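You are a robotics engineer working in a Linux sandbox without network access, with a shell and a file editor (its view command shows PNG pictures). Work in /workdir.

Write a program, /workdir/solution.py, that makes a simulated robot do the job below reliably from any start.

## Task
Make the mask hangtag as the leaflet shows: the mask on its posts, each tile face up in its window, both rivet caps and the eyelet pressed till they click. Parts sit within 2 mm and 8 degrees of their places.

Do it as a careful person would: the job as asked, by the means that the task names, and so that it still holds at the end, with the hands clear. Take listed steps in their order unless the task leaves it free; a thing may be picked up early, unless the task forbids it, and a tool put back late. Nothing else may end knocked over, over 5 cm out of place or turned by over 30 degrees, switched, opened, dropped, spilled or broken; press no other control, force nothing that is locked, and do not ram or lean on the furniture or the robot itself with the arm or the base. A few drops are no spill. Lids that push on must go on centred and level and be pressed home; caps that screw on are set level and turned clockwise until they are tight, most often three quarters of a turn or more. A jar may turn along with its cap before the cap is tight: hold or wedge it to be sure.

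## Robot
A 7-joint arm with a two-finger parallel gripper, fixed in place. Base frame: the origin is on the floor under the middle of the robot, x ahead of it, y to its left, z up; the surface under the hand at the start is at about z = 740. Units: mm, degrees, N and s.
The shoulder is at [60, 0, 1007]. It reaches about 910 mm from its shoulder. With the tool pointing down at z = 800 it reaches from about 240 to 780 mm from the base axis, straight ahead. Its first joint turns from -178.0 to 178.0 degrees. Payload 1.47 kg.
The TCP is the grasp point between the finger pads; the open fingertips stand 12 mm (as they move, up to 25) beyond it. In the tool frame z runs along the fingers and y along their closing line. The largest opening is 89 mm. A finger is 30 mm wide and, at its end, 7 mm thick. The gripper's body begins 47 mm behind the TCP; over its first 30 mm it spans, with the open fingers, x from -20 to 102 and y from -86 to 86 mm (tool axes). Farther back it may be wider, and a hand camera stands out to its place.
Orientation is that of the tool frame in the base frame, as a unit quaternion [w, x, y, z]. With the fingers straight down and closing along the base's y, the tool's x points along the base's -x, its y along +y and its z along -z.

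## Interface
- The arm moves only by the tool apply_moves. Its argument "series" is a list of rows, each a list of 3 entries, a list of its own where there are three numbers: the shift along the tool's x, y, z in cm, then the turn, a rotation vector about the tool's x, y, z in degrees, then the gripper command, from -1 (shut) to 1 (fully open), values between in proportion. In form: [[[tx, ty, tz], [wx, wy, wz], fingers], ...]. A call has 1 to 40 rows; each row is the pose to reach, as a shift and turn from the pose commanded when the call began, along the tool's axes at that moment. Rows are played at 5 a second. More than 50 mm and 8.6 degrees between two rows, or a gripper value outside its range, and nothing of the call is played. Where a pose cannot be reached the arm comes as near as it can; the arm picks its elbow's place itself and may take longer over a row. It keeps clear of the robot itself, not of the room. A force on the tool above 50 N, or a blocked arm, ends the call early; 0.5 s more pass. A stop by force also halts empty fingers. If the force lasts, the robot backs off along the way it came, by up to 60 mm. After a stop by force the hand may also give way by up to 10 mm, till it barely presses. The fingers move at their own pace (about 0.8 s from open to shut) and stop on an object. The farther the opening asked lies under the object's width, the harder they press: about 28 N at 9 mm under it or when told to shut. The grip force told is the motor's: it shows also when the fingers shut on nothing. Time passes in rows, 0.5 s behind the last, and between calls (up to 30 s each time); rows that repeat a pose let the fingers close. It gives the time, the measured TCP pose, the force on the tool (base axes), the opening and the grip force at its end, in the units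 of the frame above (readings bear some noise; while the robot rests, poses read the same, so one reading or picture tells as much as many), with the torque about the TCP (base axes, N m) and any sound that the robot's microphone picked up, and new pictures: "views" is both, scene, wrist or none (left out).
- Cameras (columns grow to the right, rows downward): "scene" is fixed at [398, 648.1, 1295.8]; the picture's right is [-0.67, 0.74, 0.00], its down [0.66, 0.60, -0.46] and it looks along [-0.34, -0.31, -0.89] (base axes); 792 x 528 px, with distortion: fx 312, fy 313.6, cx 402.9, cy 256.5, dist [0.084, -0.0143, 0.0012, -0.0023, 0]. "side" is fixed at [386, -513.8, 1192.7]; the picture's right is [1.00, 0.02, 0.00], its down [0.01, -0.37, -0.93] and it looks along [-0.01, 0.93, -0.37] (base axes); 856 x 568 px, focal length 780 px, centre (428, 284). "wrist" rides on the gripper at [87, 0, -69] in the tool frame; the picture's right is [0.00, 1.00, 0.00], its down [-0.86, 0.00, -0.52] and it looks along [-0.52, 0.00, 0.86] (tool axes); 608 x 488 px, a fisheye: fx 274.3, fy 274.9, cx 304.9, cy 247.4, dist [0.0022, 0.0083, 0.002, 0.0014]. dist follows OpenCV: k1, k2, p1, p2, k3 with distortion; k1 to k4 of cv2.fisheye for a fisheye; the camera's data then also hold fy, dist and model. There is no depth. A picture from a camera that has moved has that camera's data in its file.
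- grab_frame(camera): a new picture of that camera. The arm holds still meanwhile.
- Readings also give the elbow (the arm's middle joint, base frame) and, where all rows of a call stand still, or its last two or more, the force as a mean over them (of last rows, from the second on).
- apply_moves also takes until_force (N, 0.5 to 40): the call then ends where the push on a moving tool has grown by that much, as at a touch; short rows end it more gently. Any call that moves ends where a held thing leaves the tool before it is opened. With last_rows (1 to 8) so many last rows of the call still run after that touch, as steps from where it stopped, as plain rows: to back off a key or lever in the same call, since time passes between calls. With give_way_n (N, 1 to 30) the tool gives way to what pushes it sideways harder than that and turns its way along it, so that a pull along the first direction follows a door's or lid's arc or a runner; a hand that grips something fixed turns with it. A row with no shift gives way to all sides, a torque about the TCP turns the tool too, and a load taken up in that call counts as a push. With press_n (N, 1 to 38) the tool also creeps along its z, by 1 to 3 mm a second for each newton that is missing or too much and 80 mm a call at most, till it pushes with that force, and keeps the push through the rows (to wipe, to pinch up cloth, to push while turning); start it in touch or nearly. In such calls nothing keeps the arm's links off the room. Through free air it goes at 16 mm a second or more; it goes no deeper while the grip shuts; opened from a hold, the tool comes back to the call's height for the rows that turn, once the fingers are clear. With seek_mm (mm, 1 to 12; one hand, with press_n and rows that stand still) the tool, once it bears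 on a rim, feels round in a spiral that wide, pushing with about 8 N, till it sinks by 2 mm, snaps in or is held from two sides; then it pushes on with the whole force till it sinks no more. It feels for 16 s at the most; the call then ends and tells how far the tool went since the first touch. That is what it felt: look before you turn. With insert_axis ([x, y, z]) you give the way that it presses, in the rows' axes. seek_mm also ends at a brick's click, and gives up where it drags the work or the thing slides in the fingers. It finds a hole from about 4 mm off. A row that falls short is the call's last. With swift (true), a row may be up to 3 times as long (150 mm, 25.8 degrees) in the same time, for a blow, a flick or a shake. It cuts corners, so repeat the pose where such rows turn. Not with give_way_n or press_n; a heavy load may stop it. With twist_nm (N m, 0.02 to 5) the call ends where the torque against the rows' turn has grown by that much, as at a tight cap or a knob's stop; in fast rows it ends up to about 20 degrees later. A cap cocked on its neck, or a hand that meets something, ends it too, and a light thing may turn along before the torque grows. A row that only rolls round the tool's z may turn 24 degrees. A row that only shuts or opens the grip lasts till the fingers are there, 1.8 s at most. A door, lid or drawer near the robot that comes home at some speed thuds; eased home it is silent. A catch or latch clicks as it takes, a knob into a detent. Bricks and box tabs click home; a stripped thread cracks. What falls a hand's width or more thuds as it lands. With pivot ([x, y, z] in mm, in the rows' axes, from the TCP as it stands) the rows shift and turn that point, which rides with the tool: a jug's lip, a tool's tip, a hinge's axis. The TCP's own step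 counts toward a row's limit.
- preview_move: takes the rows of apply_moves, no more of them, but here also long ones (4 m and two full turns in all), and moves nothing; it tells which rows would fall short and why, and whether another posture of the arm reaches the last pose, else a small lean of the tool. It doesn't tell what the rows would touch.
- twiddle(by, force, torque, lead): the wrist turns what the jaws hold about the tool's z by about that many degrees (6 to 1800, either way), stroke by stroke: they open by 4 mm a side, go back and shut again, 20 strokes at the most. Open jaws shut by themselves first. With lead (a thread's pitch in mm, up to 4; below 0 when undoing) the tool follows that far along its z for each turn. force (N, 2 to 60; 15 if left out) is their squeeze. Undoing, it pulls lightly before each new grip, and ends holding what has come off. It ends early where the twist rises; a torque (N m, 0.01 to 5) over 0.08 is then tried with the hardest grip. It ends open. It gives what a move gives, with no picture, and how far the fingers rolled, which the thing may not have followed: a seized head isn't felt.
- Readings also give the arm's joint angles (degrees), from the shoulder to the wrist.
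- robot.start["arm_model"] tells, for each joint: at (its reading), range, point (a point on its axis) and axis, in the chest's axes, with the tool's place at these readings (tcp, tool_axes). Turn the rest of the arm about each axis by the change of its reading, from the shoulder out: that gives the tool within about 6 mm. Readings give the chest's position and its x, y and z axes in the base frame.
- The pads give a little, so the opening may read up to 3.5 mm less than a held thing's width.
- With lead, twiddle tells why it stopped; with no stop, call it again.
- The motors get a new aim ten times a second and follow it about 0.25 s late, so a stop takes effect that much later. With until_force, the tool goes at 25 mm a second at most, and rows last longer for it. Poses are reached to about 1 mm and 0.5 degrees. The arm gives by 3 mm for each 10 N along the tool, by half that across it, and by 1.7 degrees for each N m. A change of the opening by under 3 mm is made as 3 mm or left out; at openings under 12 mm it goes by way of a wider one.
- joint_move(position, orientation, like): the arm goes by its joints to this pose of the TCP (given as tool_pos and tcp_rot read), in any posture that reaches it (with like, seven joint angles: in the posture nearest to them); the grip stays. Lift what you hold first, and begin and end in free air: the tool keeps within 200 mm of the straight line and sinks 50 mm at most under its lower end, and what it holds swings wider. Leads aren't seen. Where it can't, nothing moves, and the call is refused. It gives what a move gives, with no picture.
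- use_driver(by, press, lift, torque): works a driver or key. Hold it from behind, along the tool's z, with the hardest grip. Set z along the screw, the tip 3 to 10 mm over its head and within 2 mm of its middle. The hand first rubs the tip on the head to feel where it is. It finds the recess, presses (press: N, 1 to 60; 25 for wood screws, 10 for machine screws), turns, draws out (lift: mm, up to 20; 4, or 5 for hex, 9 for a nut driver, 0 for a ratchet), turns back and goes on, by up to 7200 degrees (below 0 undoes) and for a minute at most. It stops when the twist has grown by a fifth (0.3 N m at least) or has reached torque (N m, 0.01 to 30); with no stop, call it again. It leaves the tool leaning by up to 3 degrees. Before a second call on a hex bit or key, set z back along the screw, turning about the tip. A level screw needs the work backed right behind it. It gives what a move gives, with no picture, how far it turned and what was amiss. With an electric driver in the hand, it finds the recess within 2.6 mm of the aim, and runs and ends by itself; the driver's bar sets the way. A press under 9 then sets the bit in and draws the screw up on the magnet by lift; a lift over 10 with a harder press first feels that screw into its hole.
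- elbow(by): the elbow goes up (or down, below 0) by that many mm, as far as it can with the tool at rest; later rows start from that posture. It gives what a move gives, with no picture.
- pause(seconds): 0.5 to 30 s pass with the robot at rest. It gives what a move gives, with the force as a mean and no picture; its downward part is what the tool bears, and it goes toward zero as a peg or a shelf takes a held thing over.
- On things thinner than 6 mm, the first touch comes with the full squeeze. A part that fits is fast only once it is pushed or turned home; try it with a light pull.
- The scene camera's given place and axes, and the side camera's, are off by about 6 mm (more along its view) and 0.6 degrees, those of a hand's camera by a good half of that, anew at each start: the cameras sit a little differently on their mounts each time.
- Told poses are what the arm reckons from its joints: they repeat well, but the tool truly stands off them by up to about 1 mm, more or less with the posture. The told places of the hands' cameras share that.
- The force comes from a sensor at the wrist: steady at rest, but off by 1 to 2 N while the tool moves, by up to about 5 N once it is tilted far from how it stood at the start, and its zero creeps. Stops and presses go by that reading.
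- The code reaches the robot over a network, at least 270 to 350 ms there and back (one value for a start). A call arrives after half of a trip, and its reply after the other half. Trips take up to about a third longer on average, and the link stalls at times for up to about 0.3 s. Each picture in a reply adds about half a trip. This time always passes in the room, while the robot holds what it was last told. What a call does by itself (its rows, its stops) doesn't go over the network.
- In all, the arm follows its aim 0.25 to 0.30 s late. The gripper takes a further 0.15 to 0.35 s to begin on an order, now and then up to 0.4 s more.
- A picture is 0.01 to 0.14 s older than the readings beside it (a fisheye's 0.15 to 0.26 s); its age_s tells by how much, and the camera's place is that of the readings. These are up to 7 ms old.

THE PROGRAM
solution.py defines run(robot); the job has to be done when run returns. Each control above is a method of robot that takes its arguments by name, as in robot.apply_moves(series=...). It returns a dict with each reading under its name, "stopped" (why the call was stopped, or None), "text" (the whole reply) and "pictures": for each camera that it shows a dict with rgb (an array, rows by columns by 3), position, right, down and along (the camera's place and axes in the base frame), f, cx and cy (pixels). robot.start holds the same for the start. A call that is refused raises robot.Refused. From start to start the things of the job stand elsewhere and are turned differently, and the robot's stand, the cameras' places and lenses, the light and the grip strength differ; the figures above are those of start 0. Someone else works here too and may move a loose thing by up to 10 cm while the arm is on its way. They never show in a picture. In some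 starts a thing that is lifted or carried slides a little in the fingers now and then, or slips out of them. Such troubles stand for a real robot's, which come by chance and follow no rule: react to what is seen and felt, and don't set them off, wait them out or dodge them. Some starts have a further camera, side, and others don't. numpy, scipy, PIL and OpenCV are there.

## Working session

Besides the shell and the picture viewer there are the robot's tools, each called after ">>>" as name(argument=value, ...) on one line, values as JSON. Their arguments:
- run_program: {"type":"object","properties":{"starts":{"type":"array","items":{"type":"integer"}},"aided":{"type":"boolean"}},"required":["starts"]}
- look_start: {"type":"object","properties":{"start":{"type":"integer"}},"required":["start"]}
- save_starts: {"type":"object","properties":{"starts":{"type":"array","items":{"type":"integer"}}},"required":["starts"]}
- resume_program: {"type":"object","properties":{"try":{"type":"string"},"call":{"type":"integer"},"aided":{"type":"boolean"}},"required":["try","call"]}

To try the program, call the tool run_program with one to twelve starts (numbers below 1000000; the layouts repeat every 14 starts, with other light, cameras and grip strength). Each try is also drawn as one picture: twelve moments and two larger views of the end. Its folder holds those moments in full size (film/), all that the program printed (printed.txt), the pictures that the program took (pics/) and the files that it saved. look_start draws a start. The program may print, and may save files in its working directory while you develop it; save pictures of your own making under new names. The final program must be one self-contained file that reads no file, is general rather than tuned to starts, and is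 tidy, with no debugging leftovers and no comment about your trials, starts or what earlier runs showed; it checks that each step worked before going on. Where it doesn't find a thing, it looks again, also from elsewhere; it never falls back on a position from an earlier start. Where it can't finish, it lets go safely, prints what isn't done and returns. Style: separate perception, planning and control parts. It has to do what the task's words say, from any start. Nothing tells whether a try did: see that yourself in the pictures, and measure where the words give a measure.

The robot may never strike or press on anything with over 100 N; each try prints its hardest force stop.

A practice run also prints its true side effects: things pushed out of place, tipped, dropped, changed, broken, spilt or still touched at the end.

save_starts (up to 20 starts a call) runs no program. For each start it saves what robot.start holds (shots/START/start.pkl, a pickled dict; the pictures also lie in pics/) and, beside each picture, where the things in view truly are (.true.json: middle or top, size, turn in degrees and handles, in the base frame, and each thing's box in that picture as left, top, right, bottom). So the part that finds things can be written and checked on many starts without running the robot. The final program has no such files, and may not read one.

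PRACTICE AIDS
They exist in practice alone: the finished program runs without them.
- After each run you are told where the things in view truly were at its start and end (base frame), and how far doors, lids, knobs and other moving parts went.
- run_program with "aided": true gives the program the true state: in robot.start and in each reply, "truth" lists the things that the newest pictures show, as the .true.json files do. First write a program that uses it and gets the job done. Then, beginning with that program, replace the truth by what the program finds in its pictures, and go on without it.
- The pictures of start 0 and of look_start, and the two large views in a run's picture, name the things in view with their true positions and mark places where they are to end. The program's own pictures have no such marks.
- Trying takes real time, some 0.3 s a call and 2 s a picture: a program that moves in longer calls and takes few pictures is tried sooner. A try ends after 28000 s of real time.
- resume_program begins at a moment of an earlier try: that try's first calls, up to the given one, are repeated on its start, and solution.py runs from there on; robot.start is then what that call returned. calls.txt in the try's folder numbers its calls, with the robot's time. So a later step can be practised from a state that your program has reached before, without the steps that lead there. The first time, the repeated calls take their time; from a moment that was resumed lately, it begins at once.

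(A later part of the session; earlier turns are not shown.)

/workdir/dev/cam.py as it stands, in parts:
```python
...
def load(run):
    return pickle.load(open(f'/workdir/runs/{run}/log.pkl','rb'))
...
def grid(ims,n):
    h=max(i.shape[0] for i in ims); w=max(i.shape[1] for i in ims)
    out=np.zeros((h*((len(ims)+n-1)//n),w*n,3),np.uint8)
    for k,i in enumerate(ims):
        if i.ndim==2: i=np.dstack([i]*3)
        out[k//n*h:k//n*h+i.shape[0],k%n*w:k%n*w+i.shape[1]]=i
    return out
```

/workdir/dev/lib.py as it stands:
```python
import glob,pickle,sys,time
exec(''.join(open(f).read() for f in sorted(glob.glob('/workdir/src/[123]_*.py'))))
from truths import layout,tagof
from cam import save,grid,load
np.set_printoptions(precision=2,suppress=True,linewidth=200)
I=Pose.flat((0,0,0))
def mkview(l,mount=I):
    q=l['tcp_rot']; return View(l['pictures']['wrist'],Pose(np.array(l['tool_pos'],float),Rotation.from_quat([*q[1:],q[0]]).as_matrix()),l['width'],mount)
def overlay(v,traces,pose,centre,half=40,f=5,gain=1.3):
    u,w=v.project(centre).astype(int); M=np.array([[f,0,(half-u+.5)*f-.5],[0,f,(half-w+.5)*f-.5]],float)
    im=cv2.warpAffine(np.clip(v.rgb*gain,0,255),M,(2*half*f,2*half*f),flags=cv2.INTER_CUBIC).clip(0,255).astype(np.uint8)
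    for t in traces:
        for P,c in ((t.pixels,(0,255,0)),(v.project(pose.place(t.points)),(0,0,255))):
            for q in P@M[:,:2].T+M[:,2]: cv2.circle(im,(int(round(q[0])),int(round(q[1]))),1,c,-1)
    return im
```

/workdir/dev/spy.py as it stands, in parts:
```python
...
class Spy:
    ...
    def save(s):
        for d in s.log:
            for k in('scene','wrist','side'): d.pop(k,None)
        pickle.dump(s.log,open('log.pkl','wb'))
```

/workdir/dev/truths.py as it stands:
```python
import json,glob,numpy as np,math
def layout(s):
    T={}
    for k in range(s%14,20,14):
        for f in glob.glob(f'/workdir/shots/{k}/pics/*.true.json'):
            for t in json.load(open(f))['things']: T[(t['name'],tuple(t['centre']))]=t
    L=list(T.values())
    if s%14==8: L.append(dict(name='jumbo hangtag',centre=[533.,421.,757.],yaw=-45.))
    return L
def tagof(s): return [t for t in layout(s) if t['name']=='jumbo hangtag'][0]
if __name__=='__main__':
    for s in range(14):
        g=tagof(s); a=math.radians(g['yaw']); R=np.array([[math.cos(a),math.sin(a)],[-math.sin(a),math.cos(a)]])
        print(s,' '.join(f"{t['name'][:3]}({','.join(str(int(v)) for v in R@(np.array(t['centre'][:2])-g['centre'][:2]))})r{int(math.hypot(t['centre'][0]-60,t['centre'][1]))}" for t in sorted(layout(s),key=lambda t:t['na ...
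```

>>> run_program(starts=[0], aided=true)

```text
start 0: the program crashed; ended at 431 s after 207 calls; force stops 0; side effects: none; picture: runs/005_start0/film.png
truly, at the start (base frame, mm): chipboard mask middle [283.0, 509.0, 756.0], turned -45.0 degrees; round tile middle [500.0, 92.0, 745.0], turned 174.0 degrees; square tile middle [433.0, 79.0, 745.0], turned 79.0 degrees; oval tile middle [539.0, 231.0, 745.0], turned 63.0 degrees; oblong tile middle [481.0, 213.0, 745.0], turned 136.0 degrees; arched tile middle [592.0, 131.0, 745.0], turned 61.0 degrees; triangular tile middle [396.0, 187.0, 745.0], turned 113.0 degrees; rivet cap middle [472.0, 259.0, 745.0], turned -121.0 degrees; rivet cap middle [171.0, 306.0, 745.0], turned 133.0 degrees; eyelet middle [162.0, 531.0, 745.0], turned 36.0 degrees; jumbo hangtag middle [392.0, 350.0, 757.0], turned -45.0 degrees
truly, at the end (base frame, mm): chipboard mask middle [349.0, 334.0, 757.0], turned -45.0 degrees; round tile middle [457.0, 365.0, 757.0], turned 114.0 degrees; square tile middle [437.0, 345.0, 757.0], turned -45.0 degrees; oval tile middle [418.0, 326.0, 757.0], turned -46.0 degrees; oblong tile middle [399.0, 307.0, 759.0], turned -43.0 degrees; arched tile middle [378.0, 286.0, 757.0], turned -48.0 degrees; triangular tile middle [360.0, 268.0, 759.0], turned -46.0 degrees; rivet cap middle [369.0, 355.0, 764.0], turned 161.0 degrees; rivet cap middle [326.0, 312.0, 764.0], turned 20.0 degrees; eyelet middle [162.0, 531.0, 745.0], turned 36.0 degrees; jumbo hangtag middle [393.0, 350.0, 757.0], turned -45.0 degrees
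166 down [591.8 131.7 770.5] err [-0.45 -0.84 -0.58] F [-0.12  0.22  0.11] 38.0 
167 shut [591.8 131.8 770.5] err [-0.45 -0.74 -0.58] F [-0.18  0.19  0.18] 24.0 
tag [392.29 351.26 754.45] -44.98 held 0.81 [-0.85 -0.1   0.12] 2.48 17 0.32 free [-0.03  0.99  1.44] 1.0
  fine err [-0.3  -0.59 -1.49]
  fine err [-0.4  -0.39 -1.19]
  fine err [-0.3  -0.09 -0.79]
  dz 0.0 part z -0.61 F 0.4 [-1.09 -1.01] []
  dz -1.0 part z -0.81 F 3.4 [-1.09 -0.91] []
  dz -2.0 part z -0.91 F 6.4 [-0.99 -0.91] []
178 open [375.5 284.7 783.8] err [-0.27  0.14  4.65] F [-0.12  0.33  0.66] 30.0 
placed [ 0.33  0.04 -3.49] -2.8 0.4 55 1.0
===== oblong tile
seen 0.83 [480.15 213.64 740.6 ] 136.3 66 1.0 free [480.54 214.21 739.5 ]
2 views [480.16 213.52 740.71] 136.1 0.4 131 0.99
184 down [479.9 213.4 770.5] err [-0.25 -0.24 -0.56] F [0.31 0.18 0.16] 40.0 
185 shut [479.9 213.4 770.8] err [-0.25 -0.24 -0.26] F [-0.12  0.33  0.76] 26.0 
tag [392.21 351.27 754.59] -44.98 held 0.77 [-0.92 -0.64 -0.85] -1.76 36 0.55 free [-1.68 -0.83 -1.61] 2.1
  fine err [-0.27 -0.29  0.37]
  fine err [0.53 0.41 0.17]
  fine err [-0.37 -0.39 -0.13]
  dz 0.0 part z 0.47 F 1.9 [ 0.17 -0.2 ] []
  dz -1.0 part z 0.47 F 3.1 [ 0.07 -0.1 ] []
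  dz -2.0 part z 0.37 F 5.3 [0.07 0.2 ] []
  dz -3.0 part z 0.57 F 7.6 [-0.03  0.6 ] []
198 open [398.7 308.8 786.1] err [0.49 1.39 3.01] F [0.15 0.16 0.37] 32.0 
placed [ 0.06  1.56 -2.92] 2.2 7.7 54 0.82
===== eyelet
seen 0.92 [160.75 532.11 740.43] -10.9 50 1.0 free [161.19 532.02 740.33]
2 views [160.71 532.15 739.84] -10.9 1.9 59 0.59
203 down [255.9 446.6 817.2] err [ 95.15 -85.51  45.77] F [0.4 0.  0.2] 34.8 ['out of reach, approached as far as the arm can: row 2 (row 2: joint 1 at its end (1 is at the shoulder); short by 9.0 mm and 0.0 degrees)']
204 shut [255.9 446.6 817.2] err [ 95.15 -85.51  45.77] F [ 0.25 -0.05  0.2 ] 0.0 
Traceback (most recent call last):
  File "solution.py", line 622, in run
    try: work(spy)
         ~~~~^^^^^
  File "solution.py", line 663, in work
    print('tag',seen.pos,round(seen.yaw,2),'held',round(sc,2),f.pose.pos-guess.pos,round(wrap(f.pose.yaw-guess.yaw),2),f.count,round(f.share,2),'free',ff.pose.pos-guess.pos,round(ff.pose.tilt,1))
                ^^^^^^^^
AttributeError: 'NoneType' object has no attribute 'pos'
```

```bash
cd /workdir; head -n 128 runs/005_start0/printed.txt | cut -c1-200; python3 -c "
import sys; sys.path.insert(0,'dev')
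from lib import *
L=load('005_start0')
for k in range(0,len(L),12): print(k,L[k]['joint angles'])
for k in (199,200,201,202,203): print(k,L[k]['joint angles'])
ims=[]
for k,l in enumerate(L):
    if l['pictures'] and l['gripper_force']>10 and 'wrist' in l['pictures'] and len(l['kw']['series'])>1 and l['width']>5: ims.append(cv2.resize(l['pictures']['wrist']['rgb'][170:400,205:405],None,fx=1.7,fy=1.7,interpolation=cv2.INTER_CUBIC))
save('a.png',grid(ims,5))
"
```

```text
7 touch tag [413.4 371.7 780.6] err [-0.08 -0.6  -0.  ] F [ 0.2 -0.2  0.6] 20.4 
tag z 755.4 seen 757.8971284814488
[-1.52 -1.12  2.21] [-0.04  0.21  0.13]
===== mask
seen 0.72 [282.69 510.32 754.86] -45.1 379 0.99 free [282.66 510.3  754.81]
2 views [282.91 510.36 755.2 ] -45.0 0.2 741 0.97
11 down [278.5 506.  775.8] err [ 0.06 -0.08 -0.18] F [-0.19 -0.02 -0.12] 64.8 
12 shut [278.5 506.  776. ] err [ 0.06 -0.08  0.02] F [-0.26 -0.05  0.06] 50.8 
tag [392.46 351.03 755.43] -45.05 held 0.79 [ 0.14  0.26 -0.26] -0.14 353 0.98 free [ 0.13  0.26 -0.27] 0.6
  fine err [ 0.15 -0.13  0.04]
  fine err [0.35 0.97 0.14]
  fine err [-0.95 -0.33  0.34]
  dz 11.0 part z 11.31 F -0.0 [-0.13 -0.57] []
  dz 9.5 part z 10.11 F -0.3 [-0.13 -0.27] []
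  dz 8.0 part z 8.01 F -0.3 [-0.23 -0.17] []
  dz 6.5 part z 6.91 F -0.2 [-0.13 -0.27] []
  dz 5.0 part z 5.01 F -0.2 [ 0.07 -0.37] []
  dz 3.5 part z 4.01 F -0.3 [-0.23 -0.07] []
  dz 2.0 part z 2.91 F -0.2 [ 0.07 -0.27] []
  dz 1.0 part z 1.81 F -0.4 [-0.03 -0.17] []
  dz 0.0 part z 1.41 F 2.4 [ 0.07 -0.07] []
  dz -1.0 part z 1.41 F 4.9 [ 0.07 -0.07] []
  dz -2.0 part z 1.41 F 7.4 [0.27 0.13] []
31 open [344.6 331.2 778. ] err [ 0.82 -0.37  2.93] F [ 0.02 -0.18  0.07] 56.8 
placed [ 0.05 -0.46  0.33] -0.1 0.1 377 0.99
===== rivet cap
seen 0.98 [471.6  260.13 740.87] 32.2 50 0.96 free [472.03 259.44 739.64]
2 views [471.89 259.79 740.39] 32.2 2.1 99 0.95
36 down [471.8 259.5 768.2] err [ 0.2  -0.63  0.23] F [ 0.14 -0.24 -0.2 ] 26.0 
37 shut [472.  259.3 767.1] err [ 0.4  -0.83 -0.87] F [ 0.12 -0.13  0.1 ] 12.4 
tag [392.5  351.33 755.4 ] -45.08 held 0.7 [0.08 0.24 0.33] 0.0 22 0.79 free [0.43 0.9  1.18] 4.3
  fine err [-0.34  0.5   0.09]
  fine err [ 0.76  0.1  -0.11]
  fine err [-0.74  0.2   0.49]
  dz 11.0 part z 11.12 F -0.3 [-0.75  0.09] []
  dz 9.5 part z 10.32 F -0.4 [-0.55  0.09] []
  dz 8.0 part z 8.12 F 0.6 [-0.45 -0.21] []
  dz 6.5 part z 7.02 F 0.3 [-0.55 -0.01] []
  dz 5.5 part z 6.12 F 0.2 [-0.55  0.09] []
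  dz 4.5 part z 5.32 F 2.3 [-0.45  0.29] []
  dz 3.5 part z 5.22 F 4.8 [-0.15  0.39] []
  dz 2.5 part z 5.12 F 6.7 [0.05 0.49] []
  dz 1.0 part z 5.02 F 9.3 [-0.05  0.49] []
  dz -0.5 part z 4.32 F 10.6 [-0.35 -0.11] ['heard: snap']
  dz -2.0 part z 4.22 F 14.1 [-0.35 -0.11] []
  dz -3.5 part z 4.22 F 16.4 [-0.35 -0.11] []
  dz -5.0 part z 3.12 F 17.2 [0.25 0.49] []
58 open [369.6 356.5 785. ] err [ 1.18 -0.12  7.75] F [-0.09  0.02  0.23] 18.4 
placed [0.1  0.84 5.02] -0.0 2.7 37 0.71
===== rivet cap
seen 0.98 [170.42 306.58 740.8 ] 70.1 48 0.92 free [171.26 306.28 739.39]
2 views [170.22 306.69 741.11] 70.1 2.1 86 0.83
63 down [170.5 306.6 767.9] err [ 0.08  0.02 -0.  ] F [ 0.14  0.15 -0.17] 26.4 
64 shut [170.5 306.6 768.1] err [0.08 0.02 0.2 ] F [0.07 0.06 0.12] 12.4 
tag [392.13 351.5  754.95] -45.2 held 0.58 [ 0.13  0.83 -0.05] 0.0 24 0.83 free [0.56 1.41 0.45] 5.5
  fine err [ 0.31  0.57 -0.08]
  fine err [ 0.01  0.17 -0.08]
  fine err [-0.29 -0.03  0.32]
  dz 11.0 part z 11.50 F 0.1 [0.53 0.13] []
  dz 9.5 part z 9.60 F 0.0 [ 0.53 -0.17] []
  dz 8.0 part z 8.40 F 0.0 [-0.17  0.83] []
  dz 6.5 part z 6.50 F 0.1 [-0.17  1.03] []
  dz 5.5 part z 6.40 F 2.3 [-0.07  1.23] []
  dz 4.5 part z 6.30 F 5.1 [0.33 1.03] []
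  dz 3.5 part z 6.30 F 4.9 [0.03 1.03] []
  dz 2.5 part z 6.20 F 7.0 [0.03 1.13] []
  dz 1.0 part z 5.10 F 10.8 [-0.07  0.83] ['heard: snap']
  dz -0.5 part z 5.10 F 13.5 [0.03 0.83] []
  dz -2.0 part z 4.90 F 18.2 [0.03 0.93] []
  dz -3.5 part z 3.80 F 17.7 [0.43 0.83] []
  dz -5.0 part z 2.50 F 18.3 [0.73 1.13] []
85 open [325.9 313.6 784.6] err [1.11 0.72 7.21] F [-0.14 -0.08  0.06] 18.4 
placed [-0.03  0.42  5.04] 0.0 1.2 32 0.62
===== round tile
seen 0.92 [500.01  93.49 741.  ] 11.8 64 1.0 free [500.2   93.04 740.33]
2 views [500.22  92.41 739.61] 11.8 0.9 128 1.0
90 down [499.4  92.9 771.3] err [-0.61 -0.59 -0.36] F [ 0.04  0.78 -0.41] 35.2 
91 shut [499.4  92.9 771.3] err [-0.61 -0.59 -0.36] F [-0.05  0.74 -0.23] 20.8 
tag [392.11 351.88 755.74] -45.4 held 0.78 [0.14 0.4  0.14] 0.0 61 0.95 free [0.59 0.91 0.69] 0.1
  fine err [0.59 0.03 0.04]
  fine err [-1.11  0.43  0.54]
  fine err [0.49 0.33 0.34]
  dz 0.0 part z 0.32 F -0.2 [0.11 0.47] []
  dz -1.0 part z -0.68 F 0.1 [0.21 0.37] []
  dz -2.0 part z -0.68 F 2.4 [0.21 0.37] []
  dz -3.0 part z -0.68 F 4.6 [0.21 0.37] []
  dz -4.0 part z -0.68 F 6.5 [0.41 0.47] []
104 open [457.2 366.7 786.6] err [ 0.36 -0.44  2.45] F [-0.39  0.22  0.08] 26.4 
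placed [0.14 0.83 0.86] -0.0 7.8 26 0.41
===== oval tile
seen 0.9 [538.99 231.35 741.29] 62.6 64 1.0 free [539.17 231.65 740.88]
2 views [538.47 230.   743.08] 63.6 1.8 120 0.94
109 down [538.6 230.4 771.2] err [-0.39 -0.95 -0.75] F [-0.1   0.01 -0.62] 30.4 
110 shut [538.6 230.5 771.3] err [-0.39 -0.85 -0.65] F [-0.12 -0.11 -0.56] 16.8 
tag [392.56 351.65 755.83] -45.31 held 0.8 [ 0.23  0.72 -0.4 ] 0.16 57 1.0 free [ 1.33 -0.55 -1.81] 2.3
  fine err [-0.27  0.73 -0.11]
  fine err [0.33 0.03 0.09]
  fine err [-0.07 -0.27  0.09]
  dz 0.0 part z 1.15 F 3.0 [0.07 0.37] []
  dz -1.0 part z 0.85 F 5.0 [-0.13  0.47] []
  dz -2.0 part z 0.85 F 5.6 [-0.23  0.57] []
  dz -3.0 part z 0.65 F 7.5 [-0.23  0.57] []
123 open [416.9 326.9 783.9] err [-0.33  0.69  2.45] F [ 0.12 -0.04 -0.11] 22.4 
placed [ 0.03  0.2  -3.47] -1.1 0.6 64 1.0
===== square tile
seen 0.93 [433.64  80.59 741.17] 79.4 64 1.0 free [433.2   80.79 741.53]
2 views [435.2   80.3  739.04] 79.0 0.8 112 0.88
128 down [433.1  79.8 770.8] err [-0.54 -0.79 -1.06] F [-0.08  0.09 -0.24] 33.6 
129 shut [433.1  79.8 770.9] err [-0.54 -0.79 -0.96] F [-0.04  0.07 -0.13] 19.2 
tag [392.86 351.22 755.71] -45.04 held 0.82 [1.21 1.47 1.03] -0.23 51 0.88 free [1.65 2.02 1.84] 1.3
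  fine err [-0.25  0.11  0.36]
  fine err [0.45 0.41 0.06]
  fine err [-0.25 -0.39 -0.24]
  dz 0.0 part z -0.45 F -0.0 [-0.25 -0.51] []
  dz -1.0 part z -1.45 F -0.0 [-0.35 -0.61] []
  dz -2.0 part z -2.55 F 0.0 [-0.05 -0.61] []
  dz -3.0 part z -3.45 F 0.1 [-0.15 -0.51] []
  dz -4.0 part z -3.75 F 1.7 [-0.05 -0.41] []
  dz -5.0 part z -3.75 F 2.8 [-0.05 -0.41] []
  dz -6.5 part z -3.75 F 7.0 [ 0.05 -0.31] []
144 open [437.5 345.5 782.9] err [ 0.01 -0.74  2.77] F [-0.04 -0.02  0.2 ] 24.8 
placed [-0.06  0.41 -2.82] 0.2 0.6 64 1.0
===== triangular tile
seen 0.86 [398.4  187.86 741.05] 113.2 60 1.0 free [398.15 188.39 740.26]
2 views [398.56 187.08 742.06] 113.1 0.7 117 0.97
149 down [395.5 186.5 771.3] err [-0.66 -0.4  -0.39] F [-0.01  0.21  0.38] 36.0 
150 shut [395.5 186.5 771.3] err [-0.66 -0.4  -0.39] F [-0.01  0.1   0.53] 21.6 
tag [392.32 351.08 754.61] -44.96 held 0.8 [-0.02  1.22 -0.06] 0.2 59 1.0 free [ 0.39  1.01 -0.44] 1.2
0 [78.5, 3.8, 0.7, 107.2, -0.1, 69.0, -100.9]
12 [85.7, 32.4, -20.7, 108.6, 16.5, 41.9, 10.8]
24 [78.7, 14.9, -28.5, 135.6, 13.6, 32.0, -5.3]
36 [54.9, 23.9, -22.6, 124.4, 16.2, 34.4, -101.4]
48 [81.5, 20.1, -32.3, 127.9, 18.3, 36.2, -9.2]
60 [83.1, 13.0, -34.8, 126.4, 11.0, 43.3, -4.1]
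72 [82.1, 8.8, -31.7, 141.2, 8.9, 31.6, -1.8]
84 [81.5, 10.2, -30.8, 141.1, 10.5, 30.4, -2.9]
96 [78.6, 34.6, -39.6, 110.3, 30.4, 45.9, -22.7]
108 [82.9, 48.9, -67.8, 109.6, 53.1, 60.9, 108.6]
120 [70.3, 21.9, -28.0, 124.8, 16.8, 36.9, -103.3]
132 [80.0, 28.0, -39.5, 117.3, 25.8, 43.4, -20.0]
144 [78.3, 29.6, -37.4, 117.7, 27.0, 41.4, -21.9]
156 [150.8, -21.5, -111.7, 141.1, -35.4, 36.1, -67.4]
168 [144.6, -42.5, -121.9, 106.4, -43.6, 56.7, -109.4]
180 [143.3, -16.8, -100.9, 135.9, -24.5, 43.4, 19.0]
192 [153.8, -43.3, -108.6, 126.9, -55.3, 52.4, 33.1]
204 [175.2, -75.5, -89.1, 117.9, -76.8, 83.5, -9.4]
199 [149.3, -40.7, -101.8, 126.4, -50.2, 56.2, 30.4]
200 [147.6, -39.7, -99.1, 126.0, -48.3, 57.8, 29.4]
201 [175.4, -66.0, -91.3, 117.8, -69.2, 77.9, -12.1]
202 [175.4, -72.5, -89.4, 117.7, -74.3, 82.4, -10.2]
203 [175.2, -75.5, -89.1, 117.9, -76.8, 83.5, -9.4]
```

View /workdir/v/a.png

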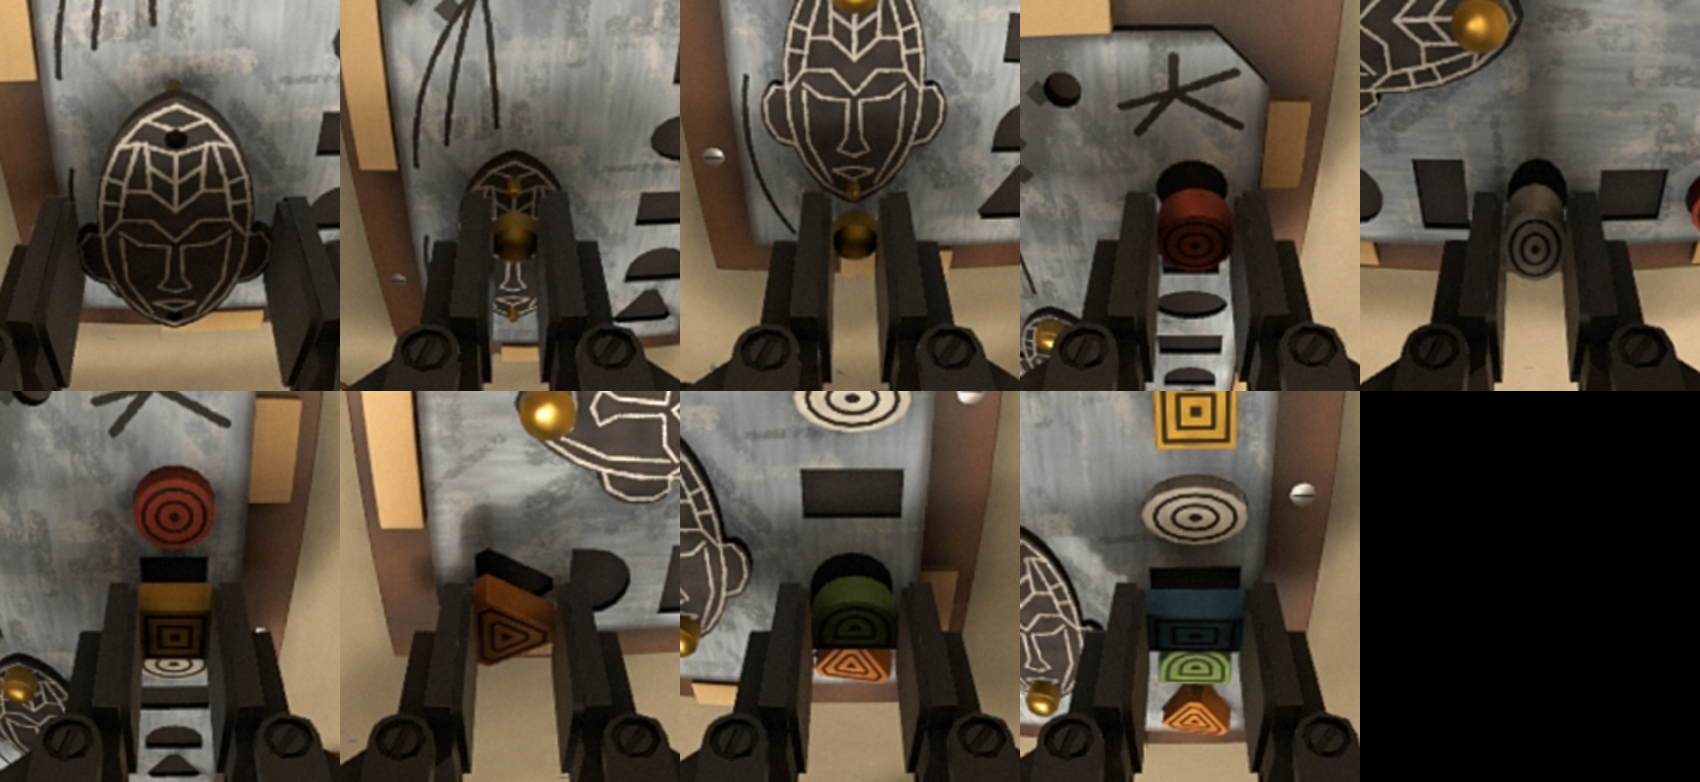

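```bash
cd /workdir; ls; ls runs dev src v | head -120; cat src/1_geometry.py
```

```text
dev
pics
runs
shots
solution.py
src
start0
v
dev:
ba.py
base.py
cam.py
e1.py
e2.py
e3.py
e4.py
lib.py
spy.py
truths.py

runs:
002_start0
003_start0
004_start0
005_start0

src:
1_geometry.py
2_perception.py
3_planning.py
4_control.py

v:
a.png
b.png
leaf.png
sides.png
"""Assemble the mask hangtag in the order that its leaflet shows.

The file has five parts: geometry (the kit and the hand), perception (the wrist
camera), planning (grips and free places), control (the arm) and the job.
Units are mm, degrees and N.
"""
import math
from dataclasses import dataclass, replace

import cv2
import numpy as np
from scipy.ndimage import gaussian_filter1d
from scipy.spatial.transform import Rotation

# =============================================================================
# Geometry
# =============================================================================

UP = np.array([0.0, 0.0, 1.0])


def wrap(angle, period=360.0):
    return (angle + period / 2) % period - period / 2


def unit(vectors):
    return vectors / (np.linalg.norm(vectors, axis=-1, keepdims=True) + 1e-12)


def direction(yaw):
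    return np.array([math.cos(math.radians(yaw)), math.sin(math.radians(yaw)), 0.0])


def turn(vector):
    return Rotation.from_rotvec(vector, degrees=True).as_matrix()


def turn_vector(matrix):
    return Rotation.from_matrix(matrix).as_rotvec(degrees=True)


def lift(points, z=0.0):
    """Flat points as points in space."""
    return np.c_[points, np.full(len(points), z)]


@dataclass(frozen=True, eq=False)
class Pose:
    """A frame: its origin, and its axes as columns."""
    pos: np.ndarray
    axes: np.ndarray

    @staticmethod
    def flat(pos, yaw=0.0):
        return Pose(np.array(pos, float), turn(UP * yaw))

    def __matmul__(self, other):
        return Pose(self.place(other.pos), self.axes @ other.axes)

    def inverse(self):
        return Pose(-self.pos @ self.axes, self.axes.T)

    def place(self, points):
        return np.asarray(points, float) @ self.axes.T + self.pos

    def local(self, points):
        return (np.asarray(points, float) - self.pos) @ self.axes

    def nudged(self, change):
        """Shifted by change[:3] and turned about its origin by change[3:], in outer axes."""
        return Pose(self.pos + change[:3], turn(change[3:]) @ self.axes)

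    def shifted(self, shift):
        return Pose(self.pos + shift, self.axes)

    @property
    def yaw(self):
        return math.degrees(math.atan2(self.axes[1, 0] - self.axes[0, 1],
                                       self.axes[0, 0] + self.axes[1, 1]))

    @property
    def tilt(self):
        return math.degrees(math.acos(min(1.0, self.axes[2, 2])))


def ellipse(width, height, sides=32):
    angle = np.arange(sides) * 2 * math.pi / sides
    return np.c_[width / 2 * np.cos(angle), height / 2 * np.sin(angle)]


def rectangle(width, height):
    return np.array([[-1, -1], [1, -1], [1, 1], [-1, 1]]) * [width / 2, height / 2]


def arch(width, height):
    angle = np.linspace(0, math.pi, 15)
    bow = np.c_[np.cos(angle), np.sin(angle) - 1] * width / 2 + [0, height / 2]
    return np.vstack([rectangle(width, height)[:2], bow])


def blunt_triangle(side, cut):
    corners = np.array([direction(angle)[:2] for angle in (210, 330, 90)]) * side / math.sqrt(3)
    return np.array([corners[k] + (corners[(k + step) % 3] - corners[k]) * cut / side
                     for k in range(3) for step in (-1, 1)])


def bow(start, middle, end):
    """A parabola through three points."""
    return np.polynomial.polynomial.polyval(
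        np.linspace(0, 1, 14), np.polynomial.polynomial.polyfit([0, 0.5, 1], [start, middle, end], 2)).T


def closed(outline):
    return np.vstack([outline, outline[:1]])


def prism(outline, low, high):
    return np.vstack([lift(outline, low), lift(outline, high)])


EDGE, DARK_LINE, LIGHT_LINE = range(3)


class Marks:
    """Points along drawn lines and edges. An edge has its dark side on the left."""

    def __init__(self, curves, z, spacing):
        points, tangents, kinds = [], [], []
        for kind, curve in curves:
            for start, end in zip(curve[:-1], curve[1:]):
                count = max(1, int(np.linalg.norm(end - start) / spacing) - 1)
                for share in (np.arange(count) + 1) / (count + 1):
                    points.append(start + (end - start) * share)
                    tangents.append(unit(end - start))
                    kinds.append(kind)
        self.points, self.tangents, self.kinds = lift(points, z), lift(tangents), np.array(kinds)


@dataclass(frozen=True, eq=False)
class Part:
    """A kind of part. Its frame lies in the middle of its underside."""
    name: str
    outline: np.ndarray
    height: float
    period: float           # the turn after which it looks the same; 0 if it is round
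    lines: tuple = ()       # what is drawn on its face
    rings: tuple = ()       # (radius, z) along the profile of a turned part

    @property
    def radius(self):
        return float(np.linalg.norm(self.outline, axis=1).max())

    @property
    def hull(self):
        return prism(self.outline, 0.0, self.height)


def tile(name, outline, period):
    return Part(name, outline, 11.0, period,
                tuple((DARK_LINE, closed(outline * scale)) for scale in (0.76, 0.42)))


ROUND = tile("round tile", ellipse(20.8, 20.8), 0)
SQUARE = tile("square tile", rectangle(19, 19), 90)
OVAL = tile("oval tile", ellipse(26.7, 16.8), 180)
OBLONG = tile("oblong tile", rectangle(26.1, 13.95), 180)
ARCH = tile("arched tile", arch(24, 17.9), 360)
TRIANGLE = tile("triangular tile", blunt_triangle(29.2, 4.1), 120)
TILES = (ROUND, SQUARE, OVAL, OBLONG, ARCH, TRIANGLE)

MASK_HALF_LINES = (
    ((0, 36.7), (6.6, 33.5), (12.4, 26.8), (15.9, 18.3), (17.8, 9.3), (18, 1.1), (18, -7.6),
     (16.4, -16.3), (13.8, -23.6), (8.6, -31.4), (0, -37)),
    ((18.4, 0.6), (21.4, 1.1), (24.1, -2.9), (24.2, -9.5), (21.4, -15.4), (16.8, -16.9)),
    ((0, -1.3), (5.9, 5.7), (13.5, 5.9), (17.5, 0.3)),
    ((13.4, 6), (11.5, 16.6), (7.8, 28.4)),
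    ((0, 8.9), (6.1, 14.8), (12.1, 14.8)),
    ((5.9, 15), (6.3, 27.2)),
    ((0.2, 24.8), (6.3, 27.2)),
    ((0.4, 17), (6.3, 22.2)),
    ((12.1, 16.9), (16.2, 18.9)),
    ((12.9, 10.9), (17.6, 11.7)),
    ((13.9, 2.3), (9.1, -2.2), (1.5, -3.3), (2.2, -15.1), (4.4, -19.1), (0, -21.2)),
    ((13.5, 0), (12.9, -16.3), (6.2, -31.7)),
    ((0, -25.15), (6.5, -26), (0, -29.5)),
)
MASK_HALF_OUTLINE = np.array([
    (0, -39), (9.5, -32.5), (15, -24), (17.5, -18), (22.5, -16), (25.5, -10), (25.5, -3), (22.5, 2.3),
    (19, 2.5), (19, 9.5), (17, 19), (13.3, 27.5), (7.2, 34.7), (0, 38.7)])
MASK = Part("mask", np.vstack([MASK_HALF_OUTLINE, MASK_HALF_OUTLINE[-2:0:-1] * [-1, 1]]), 4.0, 360,
            tuple((LIGHT_LINE, np.array(line) * [side, 1]) for line in MASK_HALF_LINES for side in (1, -1)))
CAP = Part("rivet cap", ellipse(12, 12), 10.0, 0, rings=((6.1, 0.4), (6.1, 5.9), (4.55, 8.3), (2.5, 9.6)))
EYELET = Part("eyelet", ellipse(20, 20), 9.5, 0, rings=((9.9, 5.2), (9.9, 8.3)))

# The tag's frame lies in the middle of its face, with y toward the eyelet's hole.
TAG_OVER_TABLE = 14.0
TAG_OUTLINE = np.array([(-1, -1), (1, -1), (1, 1), (1, 1), (-1, 1), (-1, 1)]) * [54.85, 104.85] + np.array(
    [(0, 0), (0, 0), (0, -14.5), (-14.5, 0), (14.5, 0), (0, -14.5)])
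JIG_OUTLINE = rectangle(146, 246)
WINDOWS = {part: np.array([35.0, 56.0 - 28 * row]) for row, part in enumerate(TILES)}
POSTS = (np.array([-20.05, -13.03]), np.array([-20.05, -74.55]))
MASK_PLACE = np.array([-20.05, -41.75])
EYELET_HOLE = np.array([0.0, 89.0])
TAG_STROKES = (
    np.array([(29.9, 88.3), (30.1, 99.3)]), np.array([(30.6, 88.5), (47, 94.6)]),
    np.array([(30.5, 87.9), (48.6, 77.8)]), np.array([(30.7, 88.3), (19.4, 75.8)]),
    np.array([(30.5, 88.85), (15.5, 83.7)]),
    bow((-30, 44.4), (-44.7, 18.2), (-50, -10.3))[3:], bow((-29.8, 44.2), (-36.2, 21.3), (-40, -2.4))[3:],
    bow((-28, 43.8), (-26.1, 24), (-24.9, 3.1))[3:], bow((-50, -39.2), (-50.2, -71), (-39.55, -98.5)))
TAG_DIAMONDS = [ellipse(8.1, 8.1, 4) + (x, top - 11 * row)
                for x, top, rows in ((-47.05, 87.95, 5), (-37.05, 82.95, 4), (-27, 88, 3), (-17, 83, 3))
                for row in range(rows)]
TAG_CUTOUTS = [part.outline * (1 + 0.7 / np.ptp(part.outline, axis=0)) + WINDOWS[part] for part in TILES] + [
    ellipse(10.4, 10.4, 16) + EYELET_HOLE]
TAG_MARKS = Marks([(EDGE, closed(shape)) for shape in TAG_CUTOUTS + TAG_DIAMONDS]
                  + [(DARK_LINE, stroke) for stroke in TAG_STROKES], 0.0, 1.8)
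FACE_MARKS = {part: Marks(part.lines, part.height, 1.2) for part in TILES + (MASK,)}

FINGER_WIDTH, FINGER_THICKNESS = 30.0, 7.0
FULL_OPENING = 88.8


def tip_reach(opening):
    """How far the fingertips stand beyond the TCP."""
    return float(np.interp(opening, (0, 12, 20, 30, 40, 50, 60, 70, FULL_OPENING),
                           (24.2, 25.1, 25.2, 24.8, 24.1, 22.8, 21.0, 18.8, 12.1)))


def hand_axes(heading, pitch=0.0):
    """Fingers down, the camera looking along heading; pitch swings the fingertips that way."""
    return turn(UP * heading) @ np.diag([-1.0, 1.0, -1.0]) @ turn([0.0, pitch, 0.0])
```

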